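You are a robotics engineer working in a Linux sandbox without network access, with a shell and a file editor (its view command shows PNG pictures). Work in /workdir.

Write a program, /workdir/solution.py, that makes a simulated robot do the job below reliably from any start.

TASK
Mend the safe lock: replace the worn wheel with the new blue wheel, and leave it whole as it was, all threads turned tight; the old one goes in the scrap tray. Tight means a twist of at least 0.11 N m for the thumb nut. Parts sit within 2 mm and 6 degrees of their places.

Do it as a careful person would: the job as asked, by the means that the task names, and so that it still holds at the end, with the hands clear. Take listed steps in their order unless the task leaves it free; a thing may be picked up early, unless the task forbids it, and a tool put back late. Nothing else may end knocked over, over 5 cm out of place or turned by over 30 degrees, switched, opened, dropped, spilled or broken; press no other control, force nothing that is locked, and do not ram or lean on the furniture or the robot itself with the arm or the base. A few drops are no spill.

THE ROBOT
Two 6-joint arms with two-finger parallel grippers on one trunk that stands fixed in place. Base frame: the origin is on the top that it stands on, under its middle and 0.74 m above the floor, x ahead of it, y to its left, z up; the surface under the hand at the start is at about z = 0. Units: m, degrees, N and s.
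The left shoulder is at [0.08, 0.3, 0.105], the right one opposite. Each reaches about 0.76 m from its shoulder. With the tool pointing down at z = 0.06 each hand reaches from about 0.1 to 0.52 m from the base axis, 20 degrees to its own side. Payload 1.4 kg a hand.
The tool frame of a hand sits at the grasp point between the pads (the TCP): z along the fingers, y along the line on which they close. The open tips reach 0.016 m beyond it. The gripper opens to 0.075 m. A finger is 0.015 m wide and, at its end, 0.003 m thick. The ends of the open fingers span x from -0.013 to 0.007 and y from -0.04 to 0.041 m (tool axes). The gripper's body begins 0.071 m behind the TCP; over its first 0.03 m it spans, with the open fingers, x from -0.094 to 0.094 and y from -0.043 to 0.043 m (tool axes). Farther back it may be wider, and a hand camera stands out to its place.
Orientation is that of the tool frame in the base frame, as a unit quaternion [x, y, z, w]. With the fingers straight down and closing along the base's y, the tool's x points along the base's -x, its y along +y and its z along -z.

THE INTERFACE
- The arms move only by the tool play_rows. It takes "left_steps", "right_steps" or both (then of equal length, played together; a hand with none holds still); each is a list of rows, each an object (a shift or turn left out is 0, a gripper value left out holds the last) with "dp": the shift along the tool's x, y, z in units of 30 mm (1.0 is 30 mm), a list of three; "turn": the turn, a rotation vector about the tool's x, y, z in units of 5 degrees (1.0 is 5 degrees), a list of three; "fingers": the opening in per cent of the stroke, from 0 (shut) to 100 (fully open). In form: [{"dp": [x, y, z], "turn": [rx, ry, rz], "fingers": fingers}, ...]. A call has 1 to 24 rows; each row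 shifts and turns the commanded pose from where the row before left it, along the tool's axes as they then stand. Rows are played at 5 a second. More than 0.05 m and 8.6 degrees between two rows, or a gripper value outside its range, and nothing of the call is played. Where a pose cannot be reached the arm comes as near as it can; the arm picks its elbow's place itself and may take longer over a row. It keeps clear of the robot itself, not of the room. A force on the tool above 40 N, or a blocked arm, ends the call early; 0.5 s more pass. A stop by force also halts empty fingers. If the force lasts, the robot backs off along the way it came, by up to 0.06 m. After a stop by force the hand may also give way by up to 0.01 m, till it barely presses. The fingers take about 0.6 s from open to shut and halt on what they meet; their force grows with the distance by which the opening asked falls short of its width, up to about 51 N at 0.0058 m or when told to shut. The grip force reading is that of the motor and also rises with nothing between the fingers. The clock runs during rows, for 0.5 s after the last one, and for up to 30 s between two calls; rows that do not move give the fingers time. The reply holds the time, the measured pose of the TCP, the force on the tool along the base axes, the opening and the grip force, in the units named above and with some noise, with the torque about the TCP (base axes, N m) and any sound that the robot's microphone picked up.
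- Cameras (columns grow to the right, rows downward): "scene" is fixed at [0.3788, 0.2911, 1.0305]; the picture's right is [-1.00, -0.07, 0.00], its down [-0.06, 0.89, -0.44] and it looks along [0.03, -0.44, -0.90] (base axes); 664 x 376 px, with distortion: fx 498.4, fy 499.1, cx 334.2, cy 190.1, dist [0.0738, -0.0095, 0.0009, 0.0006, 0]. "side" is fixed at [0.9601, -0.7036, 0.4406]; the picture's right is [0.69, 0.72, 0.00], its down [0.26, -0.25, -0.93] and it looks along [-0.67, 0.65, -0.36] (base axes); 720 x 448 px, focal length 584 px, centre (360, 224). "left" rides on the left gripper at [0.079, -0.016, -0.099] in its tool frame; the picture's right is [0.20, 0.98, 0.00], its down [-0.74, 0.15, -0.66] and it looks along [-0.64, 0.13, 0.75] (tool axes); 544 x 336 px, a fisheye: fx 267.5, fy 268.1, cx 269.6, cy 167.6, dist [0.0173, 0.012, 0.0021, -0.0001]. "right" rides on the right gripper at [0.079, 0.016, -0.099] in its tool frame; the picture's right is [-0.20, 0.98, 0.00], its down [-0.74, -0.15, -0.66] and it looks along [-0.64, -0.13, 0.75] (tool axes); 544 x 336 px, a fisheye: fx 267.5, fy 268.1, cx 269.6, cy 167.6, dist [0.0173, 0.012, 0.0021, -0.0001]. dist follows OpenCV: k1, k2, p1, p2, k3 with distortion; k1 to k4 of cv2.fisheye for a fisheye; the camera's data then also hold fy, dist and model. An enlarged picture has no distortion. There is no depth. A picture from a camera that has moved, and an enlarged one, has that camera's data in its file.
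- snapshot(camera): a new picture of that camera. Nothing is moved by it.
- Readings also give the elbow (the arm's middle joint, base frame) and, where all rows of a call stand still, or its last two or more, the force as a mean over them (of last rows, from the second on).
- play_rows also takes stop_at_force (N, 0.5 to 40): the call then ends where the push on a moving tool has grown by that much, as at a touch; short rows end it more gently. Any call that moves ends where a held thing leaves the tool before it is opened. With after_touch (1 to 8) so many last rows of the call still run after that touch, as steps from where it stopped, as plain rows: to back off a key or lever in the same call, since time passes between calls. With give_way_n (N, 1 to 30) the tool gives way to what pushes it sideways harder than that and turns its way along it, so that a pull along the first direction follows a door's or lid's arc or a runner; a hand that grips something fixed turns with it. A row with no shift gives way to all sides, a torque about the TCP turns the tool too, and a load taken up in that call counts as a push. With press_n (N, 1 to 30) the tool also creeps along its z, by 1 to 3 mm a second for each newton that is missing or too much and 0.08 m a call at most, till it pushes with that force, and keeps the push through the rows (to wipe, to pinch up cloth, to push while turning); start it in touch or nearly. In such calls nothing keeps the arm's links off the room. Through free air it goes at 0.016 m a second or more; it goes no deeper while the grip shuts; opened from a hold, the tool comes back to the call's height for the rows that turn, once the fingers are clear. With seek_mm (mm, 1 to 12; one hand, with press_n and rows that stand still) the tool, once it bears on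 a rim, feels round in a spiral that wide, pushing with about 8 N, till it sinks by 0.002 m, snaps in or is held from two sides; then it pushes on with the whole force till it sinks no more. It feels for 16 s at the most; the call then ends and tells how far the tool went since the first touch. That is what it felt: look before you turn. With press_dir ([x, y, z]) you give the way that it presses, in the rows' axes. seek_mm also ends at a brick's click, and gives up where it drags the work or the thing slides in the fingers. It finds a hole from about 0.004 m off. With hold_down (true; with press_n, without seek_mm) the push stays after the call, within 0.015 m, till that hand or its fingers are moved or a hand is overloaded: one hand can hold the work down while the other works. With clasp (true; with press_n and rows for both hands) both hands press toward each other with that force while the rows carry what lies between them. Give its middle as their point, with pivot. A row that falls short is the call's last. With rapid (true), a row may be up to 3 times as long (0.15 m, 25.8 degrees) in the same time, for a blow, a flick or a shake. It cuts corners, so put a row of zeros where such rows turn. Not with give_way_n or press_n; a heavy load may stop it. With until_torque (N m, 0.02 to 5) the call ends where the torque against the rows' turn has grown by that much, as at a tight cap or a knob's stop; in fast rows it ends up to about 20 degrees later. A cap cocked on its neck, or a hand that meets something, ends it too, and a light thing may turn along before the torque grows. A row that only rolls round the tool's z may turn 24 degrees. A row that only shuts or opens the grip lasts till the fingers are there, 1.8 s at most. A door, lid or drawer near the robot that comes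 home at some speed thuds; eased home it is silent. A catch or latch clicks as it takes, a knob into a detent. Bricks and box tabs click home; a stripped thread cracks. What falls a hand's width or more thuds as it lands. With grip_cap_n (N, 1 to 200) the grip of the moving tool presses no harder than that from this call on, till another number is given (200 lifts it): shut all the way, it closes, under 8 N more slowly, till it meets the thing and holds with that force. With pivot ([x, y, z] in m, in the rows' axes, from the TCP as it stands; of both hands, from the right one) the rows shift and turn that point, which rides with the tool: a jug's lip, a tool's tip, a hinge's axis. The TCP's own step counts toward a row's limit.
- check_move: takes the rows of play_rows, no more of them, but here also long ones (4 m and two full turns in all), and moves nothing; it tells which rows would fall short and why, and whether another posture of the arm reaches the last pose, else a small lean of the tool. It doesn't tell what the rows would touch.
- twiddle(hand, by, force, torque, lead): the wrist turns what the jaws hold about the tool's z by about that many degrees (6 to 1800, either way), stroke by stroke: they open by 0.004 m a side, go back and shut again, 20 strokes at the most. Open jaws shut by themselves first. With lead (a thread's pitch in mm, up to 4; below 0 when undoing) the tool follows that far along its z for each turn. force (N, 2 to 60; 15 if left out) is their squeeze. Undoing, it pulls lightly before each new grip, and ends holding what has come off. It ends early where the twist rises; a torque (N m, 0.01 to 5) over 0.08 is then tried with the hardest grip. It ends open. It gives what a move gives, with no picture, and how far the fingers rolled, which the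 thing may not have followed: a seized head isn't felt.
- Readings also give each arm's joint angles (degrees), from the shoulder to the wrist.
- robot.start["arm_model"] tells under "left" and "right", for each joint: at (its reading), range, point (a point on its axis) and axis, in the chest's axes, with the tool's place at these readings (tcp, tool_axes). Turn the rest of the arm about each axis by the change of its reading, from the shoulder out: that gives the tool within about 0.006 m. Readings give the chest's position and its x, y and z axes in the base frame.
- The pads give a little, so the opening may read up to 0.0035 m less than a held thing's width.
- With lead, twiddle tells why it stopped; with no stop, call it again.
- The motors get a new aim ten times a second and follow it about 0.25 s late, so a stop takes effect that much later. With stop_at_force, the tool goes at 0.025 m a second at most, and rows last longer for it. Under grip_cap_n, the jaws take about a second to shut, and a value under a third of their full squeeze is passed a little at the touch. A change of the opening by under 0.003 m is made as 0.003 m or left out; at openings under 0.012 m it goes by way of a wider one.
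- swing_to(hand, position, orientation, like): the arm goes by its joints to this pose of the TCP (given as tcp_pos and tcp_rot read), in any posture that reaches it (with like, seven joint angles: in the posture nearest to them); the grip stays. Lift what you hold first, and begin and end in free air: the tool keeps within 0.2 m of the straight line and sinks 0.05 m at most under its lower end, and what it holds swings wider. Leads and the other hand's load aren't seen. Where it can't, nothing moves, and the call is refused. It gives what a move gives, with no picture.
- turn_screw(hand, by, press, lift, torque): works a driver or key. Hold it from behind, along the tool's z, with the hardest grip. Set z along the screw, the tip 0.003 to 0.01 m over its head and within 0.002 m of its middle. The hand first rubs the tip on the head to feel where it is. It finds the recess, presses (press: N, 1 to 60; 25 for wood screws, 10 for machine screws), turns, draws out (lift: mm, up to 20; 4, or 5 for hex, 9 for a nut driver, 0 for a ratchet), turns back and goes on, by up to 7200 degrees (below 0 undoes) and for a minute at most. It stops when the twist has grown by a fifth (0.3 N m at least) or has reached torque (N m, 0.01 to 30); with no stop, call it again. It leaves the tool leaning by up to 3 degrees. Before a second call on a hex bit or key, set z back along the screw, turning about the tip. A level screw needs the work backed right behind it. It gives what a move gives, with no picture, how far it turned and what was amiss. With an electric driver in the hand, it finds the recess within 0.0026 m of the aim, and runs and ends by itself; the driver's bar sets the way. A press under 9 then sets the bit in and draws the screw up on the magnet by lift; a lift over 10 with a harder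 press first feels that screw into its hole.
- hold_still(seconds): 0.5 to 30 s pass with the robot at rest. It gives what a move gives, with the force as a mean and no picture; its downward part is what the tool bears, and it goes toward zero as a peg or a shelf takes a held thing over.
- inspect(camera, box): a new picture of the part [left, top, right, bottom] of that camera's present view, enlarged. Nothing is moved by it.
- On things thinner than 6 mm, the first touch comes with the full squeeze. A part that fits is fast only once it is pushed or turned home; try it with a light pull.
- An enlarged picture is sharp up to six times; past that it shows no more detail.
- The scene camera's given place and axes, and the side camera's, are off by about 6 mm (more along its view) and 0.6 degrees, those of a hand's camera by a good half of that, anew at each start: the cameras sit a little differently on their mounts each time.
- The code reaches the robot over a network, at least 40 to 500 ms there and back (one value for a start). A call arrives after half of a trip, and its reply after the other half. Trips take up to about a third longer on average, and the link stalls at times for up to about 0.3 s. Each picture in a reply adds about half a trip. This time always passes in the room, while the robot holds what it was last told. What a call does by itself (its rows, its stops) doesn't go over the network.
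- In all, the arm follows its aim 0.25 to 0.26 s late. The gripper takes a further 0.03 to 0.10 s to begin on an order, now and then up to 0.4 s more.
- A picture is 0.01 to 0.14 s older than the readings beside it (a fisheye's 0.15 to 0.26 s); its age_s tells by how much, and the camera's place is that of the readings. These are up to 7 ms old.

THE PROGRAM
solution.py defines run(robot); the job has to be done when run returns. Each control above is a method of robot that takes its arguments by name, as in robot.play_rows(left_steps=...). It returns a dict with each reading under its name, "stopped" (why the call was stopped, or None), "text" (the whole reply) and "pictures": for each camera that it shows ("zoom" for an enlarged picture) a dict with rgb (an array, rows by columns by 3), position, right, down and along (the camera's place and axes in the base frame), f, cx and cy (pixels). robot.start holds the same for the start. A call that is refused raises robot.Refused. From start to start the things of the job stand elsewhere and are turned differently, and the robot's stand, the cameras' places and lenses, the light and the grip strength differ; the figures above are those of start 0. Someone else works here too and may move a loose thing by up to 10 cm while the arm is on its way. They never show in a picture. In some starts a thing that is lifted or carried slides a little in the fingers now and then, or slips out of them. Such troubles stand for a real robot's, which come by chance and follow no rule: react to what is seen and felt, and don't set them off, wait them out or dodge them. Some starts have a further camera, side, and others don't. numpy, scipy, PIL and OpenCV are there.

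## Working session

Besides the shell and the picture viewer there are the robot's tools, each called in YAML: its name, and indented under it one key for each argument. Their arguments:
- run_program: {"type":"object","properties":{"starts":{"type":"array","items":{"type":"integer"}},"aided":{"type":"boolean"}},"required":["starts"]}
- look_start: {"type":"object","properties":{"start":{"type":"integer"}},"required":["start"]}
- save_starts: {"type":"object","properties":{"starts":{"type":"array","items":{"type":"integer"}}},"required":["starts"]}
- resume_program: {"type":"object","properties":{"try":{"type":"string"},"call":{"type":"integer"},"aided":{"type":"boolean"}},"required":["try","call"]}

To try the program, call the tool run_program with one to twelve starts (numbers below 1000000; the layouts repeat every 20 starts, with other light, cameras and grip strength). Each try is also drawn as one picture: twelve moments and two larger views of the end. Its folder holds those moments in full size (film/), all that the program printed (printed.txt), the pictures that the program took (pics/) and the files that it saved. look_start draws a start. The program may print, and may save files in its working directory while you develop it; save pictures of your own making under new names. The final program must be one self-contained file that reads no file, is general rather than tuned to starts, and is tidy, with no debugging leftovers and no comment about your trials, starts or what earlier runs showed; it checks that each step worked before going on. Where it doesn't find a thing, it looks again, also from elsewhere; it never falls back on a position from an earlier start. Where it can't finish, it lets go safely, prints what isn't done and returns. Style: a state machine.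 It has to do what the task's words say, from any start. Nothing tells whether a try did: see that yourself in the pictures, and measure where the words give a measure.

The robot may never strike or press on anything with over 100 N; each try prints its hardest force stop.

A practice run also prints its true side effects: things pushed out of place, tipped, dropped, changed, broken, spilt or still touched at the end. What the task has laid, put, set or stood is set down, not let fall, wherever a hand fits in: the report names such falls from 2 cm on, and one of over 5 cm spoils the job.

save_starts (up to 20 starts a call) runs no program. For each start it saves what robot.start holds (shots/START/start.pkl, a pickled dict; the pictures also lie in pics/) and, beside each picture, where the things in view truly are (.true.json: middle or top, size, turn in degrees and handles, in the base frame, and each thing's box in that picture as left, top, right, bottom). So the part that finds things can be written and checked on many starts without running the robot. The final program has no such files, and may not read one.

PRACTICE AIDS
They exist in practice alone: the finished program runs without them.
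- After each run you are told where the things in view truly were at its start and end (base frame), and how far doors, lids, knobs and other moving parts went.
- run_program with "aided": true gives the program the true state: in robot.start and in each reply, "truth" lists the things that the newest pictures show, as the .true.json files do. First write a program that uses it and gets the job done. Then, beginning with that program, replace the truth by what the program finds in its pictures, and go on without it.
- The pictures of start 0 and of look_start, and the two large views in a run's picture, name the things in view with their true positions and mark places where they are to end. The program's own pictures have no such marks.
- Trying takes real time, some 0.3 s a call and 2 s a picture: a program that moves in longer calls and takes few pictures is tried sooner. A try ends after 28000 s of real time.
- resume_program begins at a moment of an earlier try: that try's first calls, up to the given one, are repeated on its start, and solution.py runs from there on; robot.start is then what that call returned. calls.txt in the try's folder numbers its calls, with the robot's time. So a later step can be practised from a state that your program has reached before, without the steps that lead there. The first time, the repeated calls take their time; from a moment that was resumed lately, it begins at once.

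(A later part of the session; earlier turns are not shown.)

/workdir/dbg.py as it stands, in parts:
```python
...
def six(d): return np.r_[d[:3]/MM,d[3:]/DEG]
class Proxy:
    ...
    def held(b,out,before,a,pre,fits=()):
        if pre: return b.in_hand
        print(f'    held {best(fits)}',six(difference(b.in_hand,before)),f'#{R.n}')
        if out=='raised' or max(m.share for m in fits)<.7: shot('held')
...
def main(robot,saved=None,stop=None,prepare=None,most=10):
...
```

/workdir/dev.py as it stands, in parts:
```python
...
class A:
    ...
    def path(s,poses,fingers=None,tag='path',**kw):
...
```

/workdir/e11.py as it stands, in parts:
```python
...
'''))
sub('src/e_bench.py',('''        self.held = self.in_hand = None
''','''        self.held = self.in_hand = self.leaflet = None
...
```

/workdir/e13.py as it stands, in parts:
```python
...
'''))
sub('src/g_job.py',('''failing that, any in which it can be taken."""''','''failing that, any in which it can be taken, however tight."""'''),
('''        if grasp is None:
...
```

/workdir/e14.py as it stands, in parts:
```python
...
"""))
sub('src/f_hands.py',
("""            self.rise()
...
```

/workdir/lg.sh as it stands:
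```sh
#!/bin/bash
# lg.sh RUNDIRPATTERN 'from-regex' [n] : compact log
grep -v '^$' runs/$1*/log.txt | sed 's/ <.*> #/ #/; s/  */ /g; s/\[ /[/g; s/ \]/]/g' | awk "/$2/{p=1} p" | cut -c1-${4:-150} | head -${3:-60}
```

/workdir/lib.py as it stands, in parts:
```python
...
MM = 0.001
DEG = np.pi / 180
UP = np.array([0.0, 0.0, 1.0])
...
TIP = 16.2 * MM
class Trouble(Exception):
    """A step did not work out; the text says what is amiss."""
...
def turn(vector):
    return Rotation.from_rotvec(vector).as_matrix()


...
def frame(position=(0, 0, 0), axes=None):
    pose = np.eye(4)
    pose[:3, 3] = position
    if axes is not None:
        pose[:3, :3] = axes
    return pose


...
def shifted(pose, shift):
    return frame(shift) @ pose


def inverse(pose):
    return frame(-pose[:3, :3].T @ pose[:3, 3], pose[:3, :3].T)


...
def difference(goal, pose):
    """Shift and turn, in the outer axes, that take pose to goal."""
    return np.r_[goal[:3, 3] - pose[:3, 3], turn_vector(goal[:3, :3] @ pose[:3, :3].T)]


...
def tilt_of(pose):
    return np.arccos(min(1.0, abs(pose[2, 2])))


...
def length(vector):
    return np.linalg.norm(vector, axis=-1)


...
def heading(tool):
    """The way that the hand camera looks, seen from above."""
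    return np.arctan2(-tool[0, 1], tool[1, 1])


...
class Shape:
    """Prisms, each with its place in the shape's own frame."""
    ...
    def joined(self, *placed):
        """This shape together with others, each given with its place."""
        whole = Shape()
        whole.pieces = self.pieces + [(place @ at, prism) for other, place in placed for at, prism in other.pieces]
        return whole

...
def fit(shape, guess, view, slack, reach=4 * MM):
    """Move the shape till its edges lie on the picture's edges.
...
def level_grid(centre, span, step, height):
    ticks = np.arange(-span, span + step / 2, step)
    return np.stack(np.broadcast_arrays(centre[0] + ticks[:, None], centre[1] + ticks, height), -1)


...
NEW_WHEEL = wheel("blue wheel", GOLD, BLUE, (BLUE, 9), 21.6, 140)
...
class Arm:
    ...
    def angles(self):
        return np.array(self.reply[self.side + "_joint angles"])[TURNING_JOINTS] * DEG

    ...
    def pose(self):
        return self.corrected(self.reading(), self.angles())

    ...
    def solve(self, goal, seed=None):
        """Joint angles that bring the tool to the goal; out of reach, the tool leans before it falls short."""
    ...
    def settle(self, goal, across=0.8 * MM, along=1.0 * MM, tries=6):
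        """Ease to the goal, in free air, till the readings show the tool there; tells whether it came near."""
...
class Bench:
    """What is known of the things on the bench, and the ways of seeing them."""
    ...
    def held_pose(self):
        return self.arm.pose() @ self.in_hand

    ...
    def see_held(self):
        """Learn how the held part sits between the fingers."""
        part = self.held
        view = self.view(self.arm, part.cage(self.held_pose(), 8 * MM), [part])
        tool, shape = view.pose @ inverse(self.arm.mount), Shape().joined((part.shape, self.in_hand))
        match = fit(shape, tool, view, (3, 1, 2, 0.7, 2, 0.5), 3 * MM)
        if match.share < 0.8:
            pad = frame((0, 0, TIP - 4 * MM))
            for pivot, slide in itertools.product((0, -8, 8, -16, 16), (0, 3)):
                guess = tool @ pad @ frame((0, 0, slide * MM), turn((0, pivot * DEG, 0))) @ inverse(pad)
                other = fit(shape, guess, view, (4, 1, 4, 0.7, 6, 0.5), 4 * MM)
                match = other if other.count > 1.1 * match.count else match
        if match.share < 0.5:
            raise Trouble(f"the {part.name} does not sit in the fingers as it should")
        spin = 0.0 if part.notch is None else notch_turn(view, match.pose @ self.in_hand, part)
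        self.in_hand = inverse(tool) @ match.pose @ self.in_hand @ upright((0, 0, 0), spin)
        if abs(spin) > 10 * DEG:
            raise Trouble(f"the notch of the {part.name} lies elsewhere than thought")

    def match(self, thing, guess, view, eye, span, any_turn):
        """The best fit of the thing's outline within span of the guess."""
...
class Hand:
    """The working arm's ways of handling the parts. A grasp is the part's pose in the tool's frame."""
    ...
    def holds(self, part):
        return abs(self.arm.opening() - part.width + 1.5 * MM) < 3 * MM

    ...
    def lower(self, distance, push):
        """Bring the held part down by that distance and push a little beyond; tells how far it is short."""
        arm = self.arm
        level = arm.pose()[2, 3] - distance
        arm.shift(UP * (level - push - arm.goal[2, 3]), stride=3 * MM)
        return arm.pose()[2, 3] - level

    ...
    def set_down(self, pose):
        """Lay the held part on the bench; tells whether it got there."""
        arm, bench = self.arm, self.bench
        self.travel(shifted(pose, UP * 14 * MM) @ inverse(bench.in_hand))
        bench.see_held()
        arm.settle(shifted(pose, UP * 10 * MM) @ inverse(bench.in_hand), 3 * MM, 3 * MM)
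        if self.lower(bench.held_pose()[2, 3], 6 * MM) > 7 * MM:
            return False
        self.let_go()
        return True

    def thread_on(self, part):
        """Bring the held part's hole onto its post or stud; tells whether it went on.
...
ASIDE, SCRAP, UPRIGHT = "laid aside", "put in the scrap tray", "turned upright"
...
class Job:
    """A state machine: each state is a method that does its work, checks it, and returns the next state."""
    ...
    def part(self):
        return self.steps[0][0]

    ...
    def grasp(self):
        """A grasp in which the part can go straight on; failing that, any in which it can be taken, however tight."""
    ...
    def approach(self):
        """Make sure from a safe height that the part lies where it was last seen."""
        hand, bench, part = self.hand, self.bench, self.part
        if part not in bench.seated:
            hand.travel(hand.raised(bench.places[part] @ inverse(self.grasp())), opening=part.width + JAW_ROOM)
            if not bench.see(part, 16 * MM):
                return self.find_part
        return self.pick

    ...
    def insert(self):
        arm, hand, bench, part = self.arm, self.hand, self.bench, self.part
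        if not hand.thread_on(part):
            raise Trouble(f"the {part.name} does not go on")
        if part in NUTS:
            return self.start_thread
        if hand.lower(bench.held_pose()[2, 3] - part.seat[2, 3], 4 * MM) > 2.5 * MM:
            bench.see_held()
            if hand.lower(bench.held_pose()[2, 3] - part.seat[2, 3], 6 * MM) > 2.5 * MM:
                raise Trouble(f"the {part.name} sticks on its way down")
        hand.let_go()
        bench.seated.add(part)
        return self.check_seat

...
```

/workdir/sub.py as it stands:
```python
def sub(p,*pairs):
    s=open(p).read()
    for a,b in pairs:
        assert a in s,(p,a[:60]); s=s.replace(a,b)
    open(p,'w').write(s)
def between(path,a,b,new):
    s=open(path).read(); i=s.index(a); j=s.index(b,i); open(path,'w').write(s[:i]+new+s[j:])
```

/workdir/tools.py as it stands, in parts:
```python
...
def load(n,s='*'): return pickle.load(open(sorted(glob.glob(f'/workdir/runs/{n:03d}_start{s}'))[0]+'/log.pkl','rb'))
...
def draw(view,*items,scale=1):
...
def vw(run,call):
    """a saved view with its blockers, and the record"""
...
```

```bash
cd /workdir; rm -f v/m.png; python3 - <<'E'
import dbg,tools,cv2,numpy as np
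from lib import *
ims=[]
for run,call in (('050_start232',465),('050_start227',493),('048_start206',685),('048_start206',493)):
    v,r=tools.vw(run,call); part=r['held']; tool=v.pose@inverse(r['mount']); shape=Shape().joined((part.shape,r['in_hand']))
    m=fit(shape,tool,v,(3,1,2,.7,2,.5),3*MM); print(m.share,m.count,dbg.six(difference(inverse(tool)@m.pose@r['in_hand'],r['in_hand'])),r['in_hand'][:3,3]/MM)
    ims.append(cv2.resize(tools.draw(v,(shape,m.pose))[...,::-1],(400,400)))
cv2.imwrite('v/m.png',np.hstack(ims))
E
sed -n '/^def disc/,/^def block/p;/^class View/,/^def scan/p' src/b_vision.py | head -230
```

```text
0.42857142857142855 30 [-1.2 -0.  -0.5 -0.   0.4  0. ] [-0.5  0.  17.1]
0.38028169014084506 27 [-1.7  0.5 -0.8 -0.2  1.5  0. ] [ 2.   0.  16.5]
0.5352112676056338 38 [ 0.4 -0.  -0.8 -0.1  0.   0. ] [ 0.3  0.  17.6]
0.7681159420289855 53 [ 0.  -0.   0.1 -0.1  0.2  0. ] [-3.  -0.  16.8]
def disc(x, y, radius, heights, tint, **options):
    """A cylinder; all measures in mm."""
    angles = np.linspace(0, 2 * np.pi, 24 * int(np.clip(radius / 4, 1, 3)), endpoint=False)
    normals = np.c_[np.cos(angles), np.sin(angles)]
    return Prism((normals * radius + (x, y)) * MM, normals, np.multiply(heights, MM), tint, **options)


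def block(x, y, half, heights, tint, rounding=0, **options):
class View:
    """An undistorted picture, where it was taken from, and what blocks its sight."""

    def __init__(self, picture, pose, blockers=()):
        self.image = picture["rgb"].astype(np.float32)
        self.f = picture["f"]
        self.centre = np.array([picture["cx"], picture["cy"]]) - 0.5
        self.size = np.array(self.image.shape[1::-1])
        self.pose, self.blockers = pose, blockers

    def project(self, points):
        local = carry(inverse(self.pose), points)
        return local[..., :2] / np.maximum(local[..., 2:], 1e-3) * self.f + self.centre

    def inside(self, pixels, border=3):
        return ((pixels > border) & (pixels < self.size - 1 - border)).all(-1)

    def blocked(self, points, margin=1.2 * MM):
        covered = np.zeros(len(points), bool)
        for shape, pose in self.blockers:
            back = inverse(pose)
            covered |= shape.hides(carry(back, points), carry(back, self.pose[:3, 3]), margin)
        return covered

    def pixels_per_metre(self, pose):
        return self.f / max(carry(inverse(self.pose), pose[:3, 3])[2], 0.05)

    def sample(self, pixels):
        pixels = pixels.astype(np.float32)
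        return cv2.remap(self.image, pixels[..., 0], pixels[..., 1], cv2.INTER_LINEAR, borderMode=cv2.BORDER_REPLICATE)

    def outline(self, shape, pose, clipped=True):
        """The shape's edges in sight: points, their pixels, normals into the shape, and tints."""
        rows = shape.edges(carry(inverse(pose), self.pose[:3, 3]))
        points = carry(pose, rows[:, :3])
        pixels = self.project(points)
        along, inward = (self.project(points + 1e-4 * rows[:, k:k + 3] @ pose[:3, :3].T) - pixels for k in (3, 6))
        normals = unit(along)[:, ::-1] * (1, -1)
        normals *= np.where((normals * inward).sum(1) < 0, -1, 1)[:, None]
        keep = self.inside(pixels) & ~self.blocked(points) if clipped else slice(None)
        return rows[keep, :3], pixels[keep], normals[keep], rows[keep, 9:]

    def steps(self, pixels, normals, tints, reach):
        """How far along each normal the best colour step lies, and how strong it is."""
        offsets = np.arange(-reach - 4, reach + 4.01, 0.5)
        line = pixels[:, None] + offsets[None, :, None] * normals[:, None]
        across = (normals[:, ::-1] * (1, -1))[:, None]
        profile = sum(self.sample(line + k * across) for k in (-1.2, 0, 1.2)) / 3
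        taps = np.arange(-3, 3.01, 0.5)
        kernel = taps * np.exp(-taps ** 2 / 2)
        windows = np.lib.stride_tricks.sliding_window_view(profile, len(taps), axis=1)
        change = windows @ (kernel / kernel[taps > 0].sum())
        offsets = offsets[6:-6]
        tinted = strength(change / (windows.mean(-1) + 8), tints[:, None])
        crisp = length(change)
        peak = (crisp[:, 1:-1] >= crisp[:, :-2]) & (crisp[:, 1:-1] > crisp[:, 2:])
        merit = np.clip(tinted[:, 1:-1], 0, 0.45) * np.exp(-(offsets[1:-1] / reach) ** 2) * peak
        rows, best = np.arange(len(pixels)), merit.argmax(1) + 1
        before, at, after = (crisp[rows, best + k] for k in (-1, 0, 1))
        fine = 0.25 * (before - after) / np.minimum(before - 2 * at + after, -1e-6)
        return offsets[best] + np.clip(fine, -0.25, 0.25), tinted[rows, best] * (merit.max(1) > 0)

    def hits(self, shape, pose):
        """For each of the shape's edge points in sight, whether the picture has an edge there."""
        _, pixels, normals, tints = self.outline(shape, pose)
        if not len(pixels):
            return np.zeros(0, bool)
        miss, clearness = self.steps(pixels, normals, tints, 3)
        return (abs(miss) < 2) & (clearness > 0.1)


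def camera_pose(picture):
    axes = np.array([picture[name] for name in ("right", "down", "along")], float).T
    return frame(picture["position"], Rotation.from_matrix(axes).as_matrix())


def fit(shape, guess, view, slack, reach=4 * MM):
    """Move the shape till its edges lie on the picture's edges.

    slack holds how far the guess may be off along and about its own axes, in mm and degrees.
    """
    trust = np.diag(1 / (np.array(slack) * np.repeat([MM, DEG], 3)) ** 2)
    pose, moves = guess, [nudged(np.eye(4), step) for step in np.eye(6) * 1e-5]
    for narrowing in 1, 1, 0.6, 0.35, 0.2, 0.1, 0.1:
        points, pixels, normals, tints = view.outline(shape, pose)
        if not len(points):
            return Match(guess, 0.0, 0)
        scale = view.pixels_per_metre(pose)
        span = max(2.0, round(reach * narrowing * scale))
        miss, clearness = view.steps(pixels, normals, tints, span)
        slope = np.stack([((view.project(carry(pose @ move, points)) - pixels) * normals).sum(1)
                          for move in moves], 1) / 1e-5
        weight, limit = np.clip((clearness - 0.05) / 0.12, 0, 1), max(0.6, span / 4)
        drift = inverse(guess) @ pose
        drift = np.r_[drift[:3, 3], turn_vector(drift)]
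        step = np.zeros(6)
        for softening in 4, 2, 1, 1, 1:
            robust = weight / (1 + ((miss - slope @ step) / (limit * softening)) ** 2) ** 2 / (limit + 0.4) ** 2
            normal = slope.T @ (slope * robust[:, None]) + trust
            step = np.linalg.solve(normal, slope.T @ (robust * miss) - trust @ drift)
        pose = pose @ nudged(np.eye(4), step)
    count = int(((abs(miss - slope @ step) < max(1.3, 0.3 * MM * scale)) & (weight > 0.3)).sum())
    return Match(pose, count / len(miss), count)


def best_of(matches):
    return max(matches, key=lambda match: match.count * match.share)


def scan(shape, guess, view, span, step, yaws=(0.0,), best=1):
```

View /workdir/v/m.png

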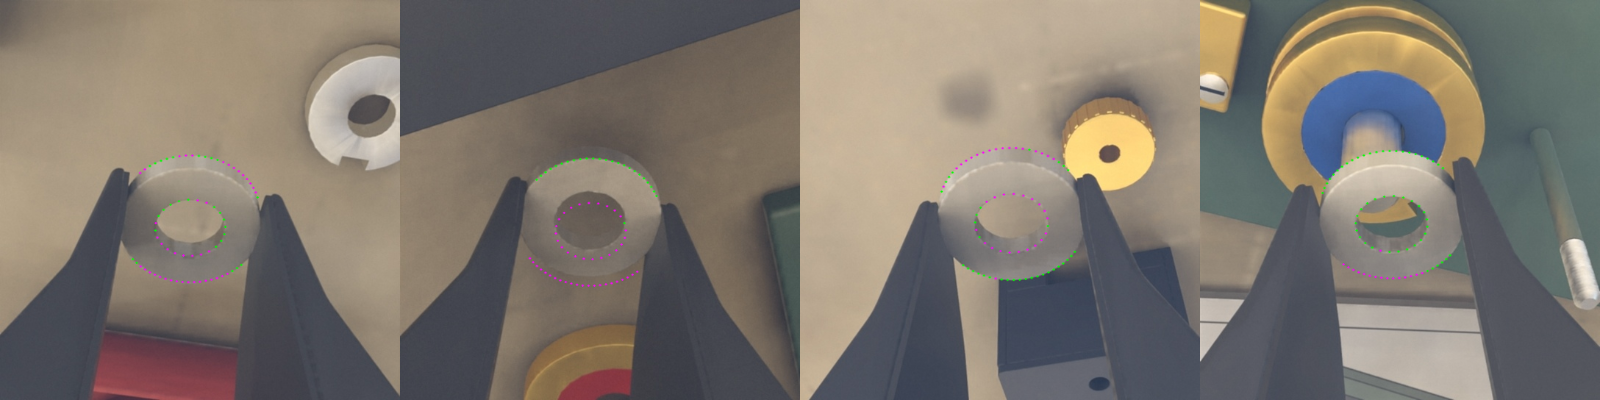

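```bash
cd /workdir; ./lg.sh 050_start226 'call 562' 26 200; sed -n 570,581p runs/050_start226/calls.txt | tr '\n' ';'; grep -A7 UNSETTLED runs/050_start2{21,35}/log.txt | sed 's/  */ /g' | cut -c19-130 | head -12
```

```text
TROUBLE: the red wheel lay elsewhere than expected (call 562)
[recover red wheel] t=770 call=562 cpu=49
[approach red wheel] t=779 call=565 cpu=49
 see red wheel Arm True 0.98/150x4 n-0.5 [302.4 -91.5 5.9] y-82.1 t17 d [1.3 -0.6 -0.5] #570
[pick red wheel] t=783 call=570 cpu=51
TROUBLE: the arm ended 36 mm from its aim: it could not follow (call 577)
[recover red wheel] t=794 call=577 cpu=52
TROUBLE: the arm ended 36 mm from its aim: it could not follow (call 579)
[recover red wheel] t=797 call=579 cpu=52
[approach red wheel] t=800 call=582 cpu=52
 see red wheel Arm True 0.95/146x4 n-0.5 [301.4 -89.8 6.] y-82.6 t17 d [-1. 1.7 0.] #584
[pick red wheel] t=802 call=584 cpu=53
 see red wheel Arm True 0.90/139x4 n0.0 [301.6 -89.5 6.] y-82.7 t17 d [0.2 0.3 0.1] #587
 grip 44.1 tips [303.6 -89.2 11.] h 31 tilt 23 F [0.7, 0.6, -0.8]
 held 0.80/125 n0.0 [-0.5 -0.2 0.8 0. -0. -0.] #594
[lay_aside red wheel] t=818 call=594 cpu=55
 held 0.97/151 n0.0 [-0.1 0. 0.1 0. -0.3 -0.] #600
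 lower [7.9 6.] short -2.3 at [301. -189.9 -2.1] F [-0.8, 0.0, 4.0]
 see red wheel Arm True 0.82/143 n-0.5 [299.8 -189.5 -1.2] y-59.6 t0 d [-0.9 -0.6 0.1] #606
TROUBLE: the red wheel has to be taken anew (call 606)
[recover red wheel] t=831 call=606 cpu=57
[approach red wheel] t=836 call=609 cpu=57
 see red wheel Arm True 0.96/167 n1.5 [298.4 -194.7 -2.7] y-58.1 t0 d [-1.4 -5.1 -1.5] #614
[pick red wheel] t=842 call=614 cpu=57
 see red wheel Arm True 0.98/170 n0.0 [298.6 -192.7 -2.8] y-58.1 t0 d [0.2 2. -0.2] #617
 grip 44.1 tips [298.8 -193.9 -0.3] h -58 tilt 0 F [1.2, 0.2, 0.0]
570 783.3 s inspect;571 785.7 s play_rows;572 786.5 s swing_to;573 787.6 s play_rows;574 789.2 s play_rows;575 791.0 s play_rows;576 792.7 s play_rows;577 794.5 s play_rows;578 795.3 s play_rows;579 797.1 s play_rows;580 797.9 s play_rows;581 799.4 s play_rows;log.txt: UNSETTLED 151 q [ 33.9 -4.7 131.8 56. 92.4 90.4] droop [-0. -0.1 -0.1 0. -0.1 0. ]
log.txt- lag [ 0.2 -0.3 0.8 -0.5 0.3 -0.1] miss [ 1.6 -1.4 2.3]
log.txt- lower [12.3 6. ] short 0.2 at [221.6 130. 0.2] F [0.0, 1.1, 8.7]
log.txt- see outer thu Arm True 0.90/122x8 [220.3 130.9 0.7] y-90.4 t0 d [-0.2 0.6 0.3] <thumb [214. 141. 7.] y-
log.txt-outer thumb nut: laid aside
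log.txt-[loosen bolt-side thumb nut] t=224 call=156 cpu=11
log.txt- lock 0.96/475 [ 0.1 0.2 -0.9 0.2 0.1 -0. ] #163
log.txt--0.02 -0.03 -0.04 -0.10 -0.02 -0.05 -0.06 -0.03 -0.02 -0.05 -0.03 -0.05 -0.04 free

log.txt: UNSETTLED 652 q [ 45.9 21.9 82. 80.2 90.1 -40.9] droop [ 0. -0.5 -0.3 0.3 0.1 0. ]
log.txt- lag [-0. -0.4 -0.1 0.2 0.3 -0.1] miss [-0.4 -1. -2.8]
log.txt- lower drift [-0.8 -0.6 -0. ] [5.4 7. ] short -5.7 at [306.6 69.9 18.3] F [-0.3, -1.4, -0.8]
```

```bash
cd /workdir; python3 - <<'E'
import dbg,pickle,glob,numpy as np
from lib import *
for n in (570,577,579,582,584,594):
    job,name,_=pickle.load(open(f'runs/050_start226/st/{n}.pkl','rb')); a=job.arm
    print(n,name,'pose',a.pose()[:3,3]/MM,'h',round(heading(a.pose())/DEG),'tilt',round(tilt_of(a.pose())/DEG),'q',a.angles()/DEG,a.reply['right_joint angles'][2],'F',a.reply['right_force'],a.reply['stopped'],[k for k in a.reply if not k.startswith(('left_','right_'))][3:])
    if n==570:
        class R: 
            def check_move(s,**k): return {'text':''}
        a.robot=R(); g=job.grasp(); t=job.bench.places[job.part]@inverse(g); print('  grasp',t[:3,3]/MM,heading(t)/DEG,tilt_of(t)/DEG,a.solve(t)[0]/DEG)
        for k,p in job.bench.places.items(): print('    ',k.name,p[:3,3]/MM)
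    if n==577: print(a.reply['text'][-700:])
print(a.limits/DEG)
E
grep -n '!' runs/050_start226/log.txt | cut -c1-300 | head
```

```text
570 pick pose [301.1 -90.   97.9] h 26 tilt 15 q [ 40.9   6.3 103.   55.7  93.7  14.6] 0.0 F [1.7, 1.2, 0.7] None ["right joints allow a turn about the tool's z of", 'chest position', 'chest axes', 'truth']
  grasp [297.9 -93.4  25.9] 31.063565005593393 23.304806485967568 [ 41.    1.4 126.6  27.5  92.6   9.2]
     lock [315.4   4.5   0. ]
     scrap tray [622.5 -25.3   2. ]
     stand [ 92.5 -47.7   0. ]
     outer thumb nut [ 283.  -100.5    1.6]
     bolt-side thumb nut [238.  -80.5   1.9]
     hood [ 375.8 -125.2   -0.1]
     drive cam [178.9   2.6   2.6]
     worn wheel [604.8 -33.    5.8]
     blue wheel [316.    4.3  20.7]
     spacer [315.6   4.4  28.4]
     red wheel [302.4 -91.5   5.9]
577 recover pose [309.7 -86.7  53.2] h 31 tilt 27 q [ 41.   -1.1 123.6  29.3  93.5   8.7] 0.0 F [-6.1, -0.8, 17.4] None ["right joints allow a turn about the tool's z of", 'chest position', 'chest axes', 'truth']
0.001]
left_force: [-0.4, 0.2, -0.5]
left_moment: [-0.01, 0.02, -0.01]
left_gripper_width: 0.0749
left_grip_force: 0.1
left_joint angles: [0.5, 4.1, 0.0, 100.1, 75.9, 90.7, 0.7]
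left_elbow: [0.099, 0.3, 0.3682]
right_tcp_pos: [0.3107, -0.0865, 0.0557]
right_tcp_rot: [-0.262, 0.933, 0.076, 0.234]
right_force: [-6.1, -0.8, 17.4]
right_moment: [-0.41, -0.42, -0.24]
right_gripper_width: 0.0593
right_grip_force: 0.0
right_joint angles: [41.0, -1.1, 0.0, 123.6, 29.3, 93.5, 8.7]
right_elbow: [0.0711, -0.2903, 0.369]
right joints allow a turn about the tool's z of: [110.0, -130.0]
chest position: [-0.0001, -0.0001, 0.1048]
chest axes: [[1.0, 0.0, 0.0002], [0.0, 1.0, -0.0001], [-0.0002, 0.0001, 1.0]]
579 recover pose [296.5 -96.6  58.3] h 31 tilt 21 q [ 40.2   0.  119.8  38.   91.4   8.5] 0.0 F [-2.2, 0.1, -0.1] None ["right joints allow a turn about the tool's z of", 'chest position', 'chest axes', 'truth']
582 approach pose [292.7 -97.3  86. ] h 32 tilt 19 q [ 40.   -0.5 113.6  46.5  90.4   8.3] 0.0 F [-0.3, 0.9, 1.3] None ['chest position', 'chest axes', 'truth']
584 pick pose [298.9 -92.6  98.5] h 31 tilt 24 q [ 41.   -3.2 114.1  44.2  92.7   9.2] 0.0 F [2.8, 1.4, 0.9] None ["right joints allow a turn about the tool's z of", 'chest position', 'chest axes', 'truth']
594 lay_aside pose [295.  -93.7 107.1] h 31 tilt 23 q [ 41.5  -3.3 112.1  47.3  93.1   9.8] 0.0 F [-0.4, -1.0, -3.0] None ["right joints allow a turn about the tool's z of", 'chest position', 'chest axes', 'truth']
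[[-147.  172.]
 [ -87.  117.]
 [  28.  174.]
 [ -87.   87.]
 [   3.  177.]
 [-117.  117.]]
```

```bash
cd /workdir; cat > e15.py <<'E'
from sub import sub
sub('src/e_bench.py',
('''        """Learn how the held part sits between the fingers."""''',
 '''        """Learn how the held part sits between the fingers; tells whether it was made out."""'''),
("""            pad = frame((0, 0, TIP - 4 * MM))
            for pivot, slide in itertools.product((0, -8, 8, -16, 16), (0, 3)):
                guess = tool @ pad @ frame((0, 0, slide * MM), turn((0, pivot * DEG, 0))) @ inverse(pad)
                other = fit(shape, guess, view, (4, 1, 4, 0.7, 6, 0.5), 4 * MM)
                match = other if other.count > 1.1 * match.count else match
        if match.share < 0.5:
            raise Trouble(f"the {part.name} does not sit in the fingers as it should")
""","""            pad, slides = frame((0, 0, TIP - 4 * MM)), np.arange(0, part.height - part.hold, 3 * MM)
            for pivot, slide in itertools.product((0, -8, 8, -16, 16), slides):
                guess = tool @ pad @ frame((0, 0, slide), turn((0, pivot * DEG, 0))) @ inverse(pad)
                other = fit(shape, guess, view, (4, 1, 4, 0.7, 6, 0.5), 4 * MM)
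                match = other if other.count > 1.1 * match.count and other.share > 0.7 else match
        if match.share < 0.5:
            return False
"""),
("""            raise Trouble(f"the notch of the {part.name} lies elsewhere than thought")
""","""            raise Trouble(f"the notch of the {part.name} lies elsewhere than thought")
        return True
"""))
sub('src/f_hands.py',
("""        bench.see_held()
        arm.settle(shifted(pose, UP * 10 * MM) @ inverse(bench.in_hand), 3 * MM, 3 * MM)
        if self.lower(bench.held_pose()[2, 3], 6 * MM) > 7 * MM:
""","""        unseen_slide = 0 if bench.see_held() else bench.held.height - bench.held.hold
        arm.settle(shifted(pose, UP * 10 * MM) @ inverse(bench.in_hand), 3 * MM, 3 * MM)
        if self.lower(bench.held_pose()[2, 3], 6 * MM) > 7 * MM + unseen_slide:
"""))
sub('src/g_job.py',
("""        if not hand.thread_on(part):
            raise Trouble(f"the {part.name} does not go on")
""","""        if not hand.thread_on(part):
            print(f"The {part.name} does not go on in this grasp.")
            return self.lay_aside
"""),
("""        arm, hand, bench, part = self.arm, self.hand, self.bench, self.part
        if not hand.thread_on""","""        hand, bench, part = self.hand, self.bench, self.part
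        if not hand.thread_on"""))
E
python3 e15.py && ./build.sh; cat > t62.py <<'E'
import dbg,tools,sys,glob,os,pickle,numpy as np
from lib import *
import collections
stat=collections.defaultdict(list)
class A:
    def pose(s): return np.eye(4)
for d in sorted(glob.glob('runs/048_*')+glob.glob('runs/050_*')):
    for c in sorted(int(f[:-4]) for f in os.listdir(d+'/vw')):
        r=pickle.load(open(f'{d}/vw/{c}.pkl','rb'))
        if not r['held'] or r['subjects']!=[r['held']]: continue
        v,r=tools.vw(d[5:],c); b=Bench.__new__(Bench); b.arm=A(); b.arm.mount=r['mount']; b.held=r['held']; b.in_hand=r['in_hand']; b.view=lambda *a:v
        try: ok=b.see_held()
        except Trouble: ok='notch'
        dd=dbg.six(difference(b.in_hand,r['in_hand'])); stat[b.held.name].append(ok is True)
        if (ok is not True or abs(dd[:3]).max()>3 or abs(dd[3:]).max()>3) and not (d.endswith('227') and 303<c<370): print(d[5:],c,r['state'],b.held.name,ok,dd)
print({k:(sum(v),len(v)) for k,v in stat.items()})
E
python3 t62.py
```

```text
048_start206 278 loosen bolt-side thumb nut True [ 2.3  0.2 -3.2  0.1  2.7 -0. ]
048_start206 691 insert spacer True [ 5.2  0.9 -5.2 -0.1 -4.4 -0. ]
048_start208 273 lay_aside bolt-side thumb nut True [-0.2  0.2  9.  -0.3 -1.4  0. ]
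048_start208 458 pick spacer False [0. 0. 0. 0. 0. 0.]
048_start236 267 loosen bolt-side thumb nut True [ 0.6 -0.3 -2.6  0.1  3.6  0. ]
050_start226 301 lay_aside hood True [-1.3  0.   5.6 -0.1 -2.1 -0.1]
050_start227 303 pick hood True [ 1.9 -1.1 20.4  1.5  0.   0.1]
050_start227 493 lay_aside spacer False [0. 0. 0. 0. 0. 0.]
050_start229 269 loosen bolt-side thumb nut True [ 0.  -0.1 -0.6  0.1  3.3 -0. ]
050_start232 268 loosen bolt-side thumb nut True [ 0.1 -0.1 -1.  -0.   3.5 -0. ]
050_start232 465 pick spacer False [0. 0. 0. 0. 0. 0.]
{'outer thumb nut': (64, 64), 'bolt-side thumb nut': (71, 71), 'hood': (75, 75), 'drive cam': (68, 68), 'red wheel': (69, 69), 'spacer': (78, 81), 'worn wheel': (16, 16), 'blue wheel': (38, 38), 'thumb nut on its head': (3, 3), 'thumb nut on its rim': (1, 1)}
```

```bash
cd /workdir; cat > exp60.py <<'E'
import dbg,lib,numpy as np
from lib import *
FORCES=(200,14)
def go(robot,count=30):
    spot0=Hand.choose_spot; take0=Hand.take; rec0=Job.recover; n=[0]; last=[None]; tilt=[0]
    def truth():
        dbg.R.snapshot(camera='scene'); t=[x for x in dbg.R.truth if x['name']=='blue wheel']
        if not t: dbg.R.snapshot(camera=J[0].arm.side); t=[x for x in dbg.R.truth if x['name']=='blue wheel']
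        return t and t[0]
    def take(h,part,grasp):
        n[0]+=1; lib.FULL_GRIP=FORCES[n[0]%len(FORCES)]; last[0]=h.bench.places[part][:3,3]
        t=[x for x in dbg.R.truth if x['name']=='blue wheel']; tilt[0]=t and t[0]['tilt']
        print('TAKE',lib.FULL_GRIP); return take0(h,part,grasp)
    def spot(h,part,avoid=()):
        return spot0(h,part,list(avoid)+list(level_grid(last[0],0.07,0.02,0.0).reshape(-1,3)))
    def recover(job):
        if job.bench.held and not job.hand.holds(job.bench.held):
            p=job.bench.held_pose()[:3,3]/MM; out=rec0(job); t=truth()
            print('SLIP',lib.FULL_GRIP,'z',round(p[2]),'from',round(length(p[:2]-last[0][:2]/MM)),'tilt',tilt[0],'->',t and (t['tilt'],round(length(np.array(t['centre'][:2])*1000-p[:2])),t['centre'][2])); return out
        return rec0(job)
    recover.__name__='recover'
    Hand.take,Hand.choose_spot,Job.recover=take,spot,recover; J=[]
    def prepare(job,R): job.steps=[(NEW_WHEEL,ASIDE)]*count; J.append(job)
    import io,contextlib
    with contextlib.redirect_stdout(io.StringIO()): dbg.main(robot,prepare=prepare,most=60)
E
cat > solution.py <<'E'
import sys; sys.path.insert(0,'/workdir'); import exp60
def run(robot): exp60.go(robot)
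E
```

```text
(no output)
```

run_program:
  starts: [203,221,226,60]
  aided: true

```text
start 203: the program ran to its end; ended at 1282 s after 799 calls; force stops 0; side effects: none; picture: runs/051_start203/film.png
truly, at the start (base frame, m): blue wheel middle [0.25, 0.3, 0.016], turned -90.0 degrees; lock hood middle [0.3, 0.08, 0.03], turned -90.0 degrees; thumb nut middle [0.3, 0.122, 0.058], turned -90.0 degrees; thumb nut middle [0.3, 0.038, 0.058], turned -90.0 degrees; scrap top [0.27, -0.22, 0.004], turned -90.0 degrees; scrap tray middle [0.27, -0.22, 0.015], turned -90.0 degrees; leaflet middle [0.581, 0.097, 0.133], turned -89.0 degrees; relocker box middle [0.66, -0.42, 0.035], turned -90.0 degrees; dial ring box middle [0.66, 0.56, 0.055], turned -89.0 degrees
truly, at the end (base frame, m): blue wheel middle [0.204, 0.081, 0.004], turned -90.0 degrees; lock hood middle [0.3, 0.08, 0.03], turned -90.0 degrees; thumb nut middle [0.3, 0.122, 0.058], turned -90.0 degrees; thumb nut middle [0.3, 0.038, 0.058], turned -90.0 degrees; scrap top [0.27, -0.22, 0.004], turned -90.0 degrees; scrap tray middle [0.27, -0.22, 0.015], turned -90.0 degrees; relocker box middle [0.66, -0.42, 0.035], turned -90.0 degrees; leaflet middle [0.581, 0.097, 0.133], turned -89.0 degrees

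start 221: the program ran to its end; ended at 1279 s after 860 calls; force stops 0; side effects: none; picture: runs/051_start221/film.png
truly, at the start (base frame, m): blue wheel middle [0.25, 0.3, 0.016], turned -90.0 degrees; lock hood middle [0.3, 0.08, 0.03], turned -90.0 degrees; thumb nut middle [0.3, 0.122, 0.058], turned -90.0 degrees; thumb nut middle [0.3, 0.038, 0.058], turned -90.0 degrees; scrap top [0.27, -0.22, 0.004], turned -90.0 degrees; scrap tray middle [0.27, -0.22, 0.015], turned -90.0 degrees; leaflet middle [0.554, -0.043, 0.133], turned -80.0 degrees; relocker box middle [0.66, -0.42, 0.035], turned -90.0 degrees; dial ring box middle [0.66, 0.56, 0.055], turned -89.0 degrees
truly, at the end (base frame, m): blue wheel middle [0.204, 0.145, 0.004], turned -90.0 degrees; lock hood middle [0.3, 0.08, 0.03], turned -90.0 degrees; thumb nut middle [0.3, 0.122, 0.058], turned -90.0 degrees; thumb nut middle [0.3, 0.038, 0.058], turned -90.0 degrees; scrap top [0.27, -0.22, 0.004], turned -90.0 degrees; scrap tray middle [0.27, -0.22, 0.015], turned -90.0 degrees; leaflet middle [0.554, -0.043, 0.133], turned -80.0 degrees; relocker box middle [0.66, -0.42, 0.035], turned -90.0 degrees

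start 226: the program ran to its end; ended at 1402 s after 2403 calls; force stops 0; side effects: none; picture: runs/051_start226/film.png
truly, at the start (base frame, m): blue wheel middle [0.1, -0.05, 0.016], turned 0.0 degrees; lock hood middle [0.32, 0.0, 0.03], turned 0.0 degrees; thumb nut middle [0.278, 0.0, 0.058], turned 0.0 degrees; thumb nut middle [0.362, 0.0, 0.058], turned 0.0 degrees; scrap top [0.62, -0.03, 0.004], turned 0.0 degrees; leaflet middle [0.433, 0.202, 0.133], turned 14.0 degrees; scrap tray middle [0.62, -0.03, 0.015], turned 0.0 degrees
truly, at the end (base frame, m): blue wheel middle [0.321, -0.096, 0.004], turned -80.0 degrees; lock hood middle [0.32, 0.0, 0.03], turned 0.0 degrees; thumb nut middle [0.278, 0.0, 0.058], turned 0.0 degrees; thumb nut middle [0.362, 0.0, 0.058], turned 0.0 degrees; scrap top [0.62, -0.03, 0.004], turned 0.0 degrees; leaflet middle [0.433, 0.202, 0.133], turned 14.0 degrees; scrap tray middle [0.62, -0.03, 0.015], turned 0.0 degrees

start 60: the program ran to its end; ended at 1139 s after 759 calls; force stops 0; side effects: none; picture: runs/051_start60/film.png
truly, at the start (base frame, m): blue wheel middle [0.15, -0.1, 0.016], turned 0.0 degrees; lock hood middle [0.37, -0.05, 0.03], turned 0.0 degrees; thumb nut middle [0.328, -0.05, 0.058], turned 0.0 degrees; thumb nut middle [0.412, -0.05, 0.058], turned 0.0 degrees; scrap top [0.67, -0.08, 0.004], turned 0.0 degrees; leaflet middle [0.374, 0.134, 0.133], turned -8.0 degrees; scrap tray middle [0.67, -0.08, 0.015], turned 0.0 degrees
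truly, at the end (base frame, m): blue wheel middle [0.231, -0.053, 0.004], turned 0.0 degrees; lock hood middle [0.37, -0.05, 0.03], turned 0.0 degrees; thumb nut middle [0.328, -0.05, 0.058], turned 0.0 degrees; thumb nut middle [0.412, -0.05, 0.058], turned 0.0 degrees; scrap top [0.67, -0.08, 0.004], turned 0.0 degrees; leaflet middle [0.374, 0.134, 0.133], turned -8.0 degrees
```

```bash
cd /workdir; for f in runs/051*/log.txt; do echo $f $(grep -c TAKE $f); grep -h "SLIP" $f; grep TROUBLE $f | cut -c1-70 | sed 's/[0-9]\+/N/g' | sort | uniq -c; done
```

```text
runs/051_start203/log.txt 31
SLIP 200 z 1 from 172 tilt 0 -> (0, 7, 0.004)
      1 TROUBLE: the arm ended N mm from its aim: stopped in row N (left hand)
      1 TROUBLE: the blue wheel lay elsewhere than expected (call N)
runs/051_start221/log.txt 34
SLIP 14 z 83 from 90 tilt 0 -> (0, 19, 0.004)
SLIP 200 z 33 from 112 tilt 0 -> (0, 13, 0.004)
SLIP 200 z 19 from 91 tilt 0 -> (0, 14, 0.004)
SLIP 200 z 39 from 0 tilt 0 -> (0, 12, 0.004)
      2 TROUBLE: the arm ended N mm from its aim: stopped in row N (left hand
      2 TROUBLE: the arm ended N mm from its aim: stopped in row N (left hand)
      4 TROUBLE: the blue wheel lay elsewhere than expected (call N)
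runs/051_start226/log.txt 33
SLIP 14 z 67 from 1 tilt 0 -> (0, 8, 0.016)
SLIP 200 z 77 from 136 tilt 0 -> (180, 55, 0.004)
SLIP 200 z 78 from 169 tilt 180 -> []
      2 TROUBLE: the arm ended N mm from its aim: stopped in row N (right han
      1 TROUBLE: the arm ended N mm from its aim: stopped in row N (right hand
      3 TROUBLE: the blue wheel lay elsewhere than expected (call N)
runs/051_start60/log.txt 31
SLIP 14 z 84 from 2 tilt 0 -> (0, 4, 0.004)
      1 TROUBLE: the arm ended N mm from its aim: stopped in row N (right han
      1 TROUBLE: the blue wheel lay elsewhere than expected (call N)
```

```bash
cd /workdir; for f in runs/051*/log.txt; do grep -h "SLIP\|TAKE" $f | awk '/TAKE/{n++} /SLIP/{printf "%d ",n} END{print ""}'; done; sed -i 's/FORCES=(200,14)/FORCES=(14,)/; s/count=30/count=14/' exp60.py
```

```text
8 
13 14 22 30 
1 10 16 
25 
```

run_program:
  starts: [226,221,205,227,236,102,80,220]
  aided: true

```text
start 226: the program ran to its end; ended at 690 s after 1186 calls; force stops 0; side effects: none; picture: runs/052_start226/film.png
truly, at the start (base frame, m): blue wheel middle [0.1, -0.05, 0.016], turned 0.0 degrees; lock hood middle [0.32, 0.0, 0.03], turned 0.0 degrees; thumb nut middle [0.278, 0.0, 0.058], turned 0.0 degrees; thumb nut middle [0.362, 0.0, 0.058], turned 0.0 degrees; scrap top [0.62, -0.03, 0.004], turned 0.0 degrees; leaflet middle [0.433, 0.202, 0.133], turned 14.0 degrees; scrap tray middle [0.62, -0.03, 0.015], turned 0.0 degrees
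truly, at the end (base frame, m): blue wheel middle [0.181, -0.004, 0.004], turned 1.0 degrees; lock hood middle [0.32, 0.0, 0.03], turned 0.0 degrees; thumb nut middle [0.278, 0.0, 0.058], turned 0.0 degrees; thumb nut middle [0.362, 0.0, 0.058], turned 0.0 degrees; scrap top [0.62, -0.03, 0.004], turned 0.0 degrees; leaflet middle [0.433, 0.202, 0.133], turned 14.0 degrees

start 221: the program ran to its end; ended at 613 s after 395 calls; force stops 0; side effects: none; picture: runs/052_start221/film.png
truly, at the start (base frame, m): blue wheel middle [0.25, 0.3, 0.016], turned -90.0 degrees; lock hood middle [0.3, 0.08, 0.03], turned -90.0 degrees; thumb nut middle [0.3, 0.122, 0.058], turned -90.0 degrees; thumb nut middle [0.3, 0.038, 0.058], turned -90.0 degrees; scrap top [0.27, -0.22, 0.004], turned -90.0 degrees; scrap tray middle [0.27, -0.22, 0.015], turned -90.0 degrees; leaflet middle [0.554, -0.043, 0.133], turned -80.0 degrees; relocker box middle [0.66, -0.42, 0.035], turned -90.0 degrees; dial ring box middle [0.66, 0.56, 0.055], turned -89.0 degrees
truly, at the end (base frame, m): blue wheel middle [0.205, 0.126, 0.004], turned -86.0 degrees; lock hood middle [0.3, 0.08, 0.03], turned -90.0 degrees; thumb nut middle [0.3, 0.122, 0.058], turned -90.0 degrees; thumb nut middle [0.3, 0.038, 0.058], turned -90.0 degrees; scrap top [0.27, -0.22, 0.004], turned -90.0 degrees; scrap tray middle [0.27, -0.22, 0.015], turned -90.0 degrees; leaflet middle [0.554, -0.043, 0.133], turned -80.0 degrees; relocker box middle [0.66, -0.42, 0.035], turned -90.0 degrees

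start 205: the program ran to its end; ended at 669 s after 393 calls; force stops 0; side effects: none; picture: runs/052_start205/film.png
truly, at the start (base frame, m): blue wheel middle [0.25, 0.3, 0.016], turned -90.0 degrees; lock hood middle [0.3, 0.08, 0.03], turned -90.0 degrees; thumb nut middle [0.3, 0.122, 0.058], turned -90.0 degrees; thumb nut middle [0.3, 0.038, 0.058], turned -90.0 degrees; scrap top [0.27, -0.22, 0.004], turned -90.0 degrees; leaflet middle [0.497, 0.198, 0.133], turned -84.0 degrees; scrap tray middle [0.27, -0.22, 0.015], turned -90.0 degrees; relocker box middle [0.66, -0.42, 0.035], turned -90.0 degrees; dial ring box middle [0.66, 0.56, 0.055], turned -89.0 degrees
truly, at the end (base frame, m): blue wheel middle [0.3, 0.22, 0.004], turned -90.0 degrees; lock hood middle [0.3, 0.08, 0.03], turned -90.0 degrees; thumb nut middle [0.3, 0.122, 0.058], turned -90.0 degrees; thumb nut middle [0.3, 0.038, 0.058], turned -90.0 degrees; scrap top [0.27, -0.22, 0.004], turned -90.0 degrees; leaflet middle [0.497, 0.198, 0.133], turned -84.0 degrees; scrap tray middle [0.27, -0.22, 0.015], turned -90.0 degrees; relocker box middle [0.66, -0.42, 0.035], turned -90.0 degrees

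start 227: the program ran to its end; ended at 664 s after 402 calls; force stops 0; side effects: none; picture: runs/052_start227/film.png
truly, at the start (base frame, m): blue wheel middle [0.25, 0.3, 0.016], turned -90.0 degrees; lock hood middle [0.3, 0.08, 0.03], turned -90.0 degrees; thumb nut middle [0.3, 0.122, 0.058], turned -90.0 degrees; thumb nut middle [0.3, 0.038, 0.058], turned -90.0 degrees; scrap top [0.27, -0.22, 0.004], turned -90.0 degrees; scrap tray middle [0.27, -0.22, 0.015], turned -90.0 degrees; leaflet middle [0.568, 0.126, 0.133], turned -74.0 degrees; relocker box middle [0.66, -0.42, 0.035], turned -90.0 degrees; dial ring box middle [0.66, 0.56, 0.055], turned -89.0 degrees
truly, at the end (base frame, m): blue wheel middle [0.207, -0.019, 0.004], turned -90.0 degrees; lock hood middle [0.3, 0.08, 0.03], turned -90.0 degrees; thumb nut middle [0.3, 0.122, 0.058], turned -90.0 degrees; thumb nut middle [0.3, 0.038, 0.058], turned -90.0 degrees; scrap top [0.27, -0.22, 0.004], turned -90.0 degrees; scrap tray middle [0.27, -0.22, 0.015], turned -90.0 degrees; leaflet middle [0.568, 0.126, 0.133], turned -74.0 degrees; relocker box middle [0.66, -0.42, 0.035], turned -90.0 degrees

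start 236: the program ran to its end; ended at 829 s after 447 calls; force stops 0; side effects: none; picture: runs/052_start236/film.png
truly, at the start (base frame, m): blue wheel middle [0.53, 0.389, 0.016], turned -135.0 degrees; lock hood middle [0.41, 0.198, 0.03], turned -135.0 degrees; thumb nut middle [0.44, 0.228, 0.058], turned -135.0 degrees; thumb nut middle [0.38, 0.168, 0.058], turned -135.0 degrees; scrap top [0.177, 0.007, 0.004], turned -135.0 degrees; relocker box middle [0.311, -0.41, 0.035], turned -135.0 degrees; leaflet middle [0.593, 0.109, 0.133], turned -143.0 degrees; scrap tray middle [0.177, 0.007, 0.015], turned -135.0 degrees
truly, at the end (base frame, m): blue wheel middle [0.418, 0.336, 0.004], turned 145.0 degrees; lock hood middle [0.41, 0.198, 0.03], turned -135.0 degrees; thumb nut middle [0.44, 0.228, 0.058], turned -135.0 degrees; thumb nut middle [0.38, 0.168, 0.058], turned -135.0 degrees; scrap top [0.177, 0.007, 0.004], turned -135.0 degrees; relocker box middle [0.311, -0.41, 0.035], turned -135.0 degrees; scrap tray middle [0.177, 0.007, 0.015], turned -135.0 degrees; leaflet middle [0.593, 0.109, 0.133], turned -143.0 degrees

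start 102: the program ran to its end; ended at 654 s after 397 calls; force stops 0; side effects: none; picture: runs/052_start102/film.png
truly, at the start (base frame, m): blue wheel middle [0.25, 0.301, 0.016], turned -95.0 degrees; lock hood middle [0.3, 0.08, 0.03], turned -90.0 degrees; thumb nut middle [0.3, 0.122, 0.058], turned -90.0 degrees; thumb nut middle [0.3, 0.038, 0.058], turned -90.0 degrees; scrap top [0.27, -0.22, 0.004], turned -90.0 degrees; scrap tray middle [0.27, -0.22, 0.015], turned -90.0 degrees; leaflet middle [0.515, 0.112, 0.133], turned -70.0 degrees; relocker box middle [0.66, -0.42, 0.035], turned -90.0 degrees; dial ring box middle [0.66, 0.56, 0.055], turned -89.0 degrees
truly, at the end (base frame, m): blue wheel middle [0.301, -0.059, 0.004], turned -90.0 degrees; lock hood middle [0.3, 0.08, 0.03], turned -90.0 degrees; thumb nut middle [0.3, 0.122, 0.058], turned -90.0 degrees; thumb nut middle [0.3, 0.038, 0.058], turned -90.0 degrees; scrap top [0.27, -0.22, 0.004], turned -90.0 degrees; scrap tray middle [0.27, -0.22, 0.015], turned -90.0 degrees; relocker box middle [0.66, -0.42, 0.035], turned -90.0 degrees; leaflet middle [0.515, 0.112, 0.133], turned -70.0 degrees

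start 80: the program ran to its end; ended at 749 s after 400 calls; force stops 0; side effects: none; picture: runs/052_start80/film.png
truly, at the start (base frame, m): blue wheel middle [0.15, -0.1, 0.016], turned 0.0 degrees; lock hood middle [0.37, -0.05, 0.03], turned 0.0 degrees; thumb nut middle [0.328, -0.05, 0.058], turned 0.0 degrees; thumb nut middle [0.412, -0.05, 0.058], turned 0.0 degrees; scrap top [0.67, -0.08, 0.004], turned 0.0 degrees; leaflet middle [0.374, 0.134, 0.133], turned -8.0 degrees; scrap tray middle [0.67, -0.08, 0.015], turned 0.0 degrees
truly, at the end (base frame, m): blue wheel middle [0.286, -0.146, 0.004], turned 0.0 degrees; lock hood middle [0.37, -0.05, 0.03], turned 0.0 degrees; thumb nut middle [0.328, -0.05, 0.058], turned 0.0 degrees; thumb nut middle [0.412, -0.05, 0.058], turned 0.0 degrees; scrap top [0.67, -0.08, 0.004], turned 0.0 degrees; leaflet middle [0.374, 0.134, 0.133], turned -8.0 degrees

start 220: the program ran to its end; ended at 670 s after 394 calls; force stops 0; side effects: none; picture: runs/052_start220/film.png
truly, at the start (base frame, m): blue wheel middle [0.15, -0.1, 0.016], turned 0.0 degrees; lock hood middle [0.37, -0.05, 0.03], turned 0.0 degrees; thumb nut middle [0.328, -0.05, 0.058], turned 0.0 degrees; thumb nut middle [0.412, -0.05, 0.058], turned 0.0 degrees; scrap top [0.67, -0.08, 0.004], turned 0.0 degrees; leaflet middle [0.374, 0.134, 0.133], turned -8.0 degrees; scrap tray middle [0.67, -0.08, 0.015], turned 0.0 degrees
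truly, at the end (base frame, m): blue wheel middle [0.231, -0.051, 0.004], turned 0.0 degrees; lock hood middle [0.37, -0.05, 0.03], turned 0.0 degrees; thumb nut middle [0.328, -0.05, 0.058], turned 0.0 degrees; thumb nut middle [0.412, -0.05, 0.058], turned 0.0 degrees; scrap top [0.67, -0.08, 0.004], turned 0.0 degrees; leaflet middle [0.374, 0.134, 0.133], turned -8.0 degrees
```

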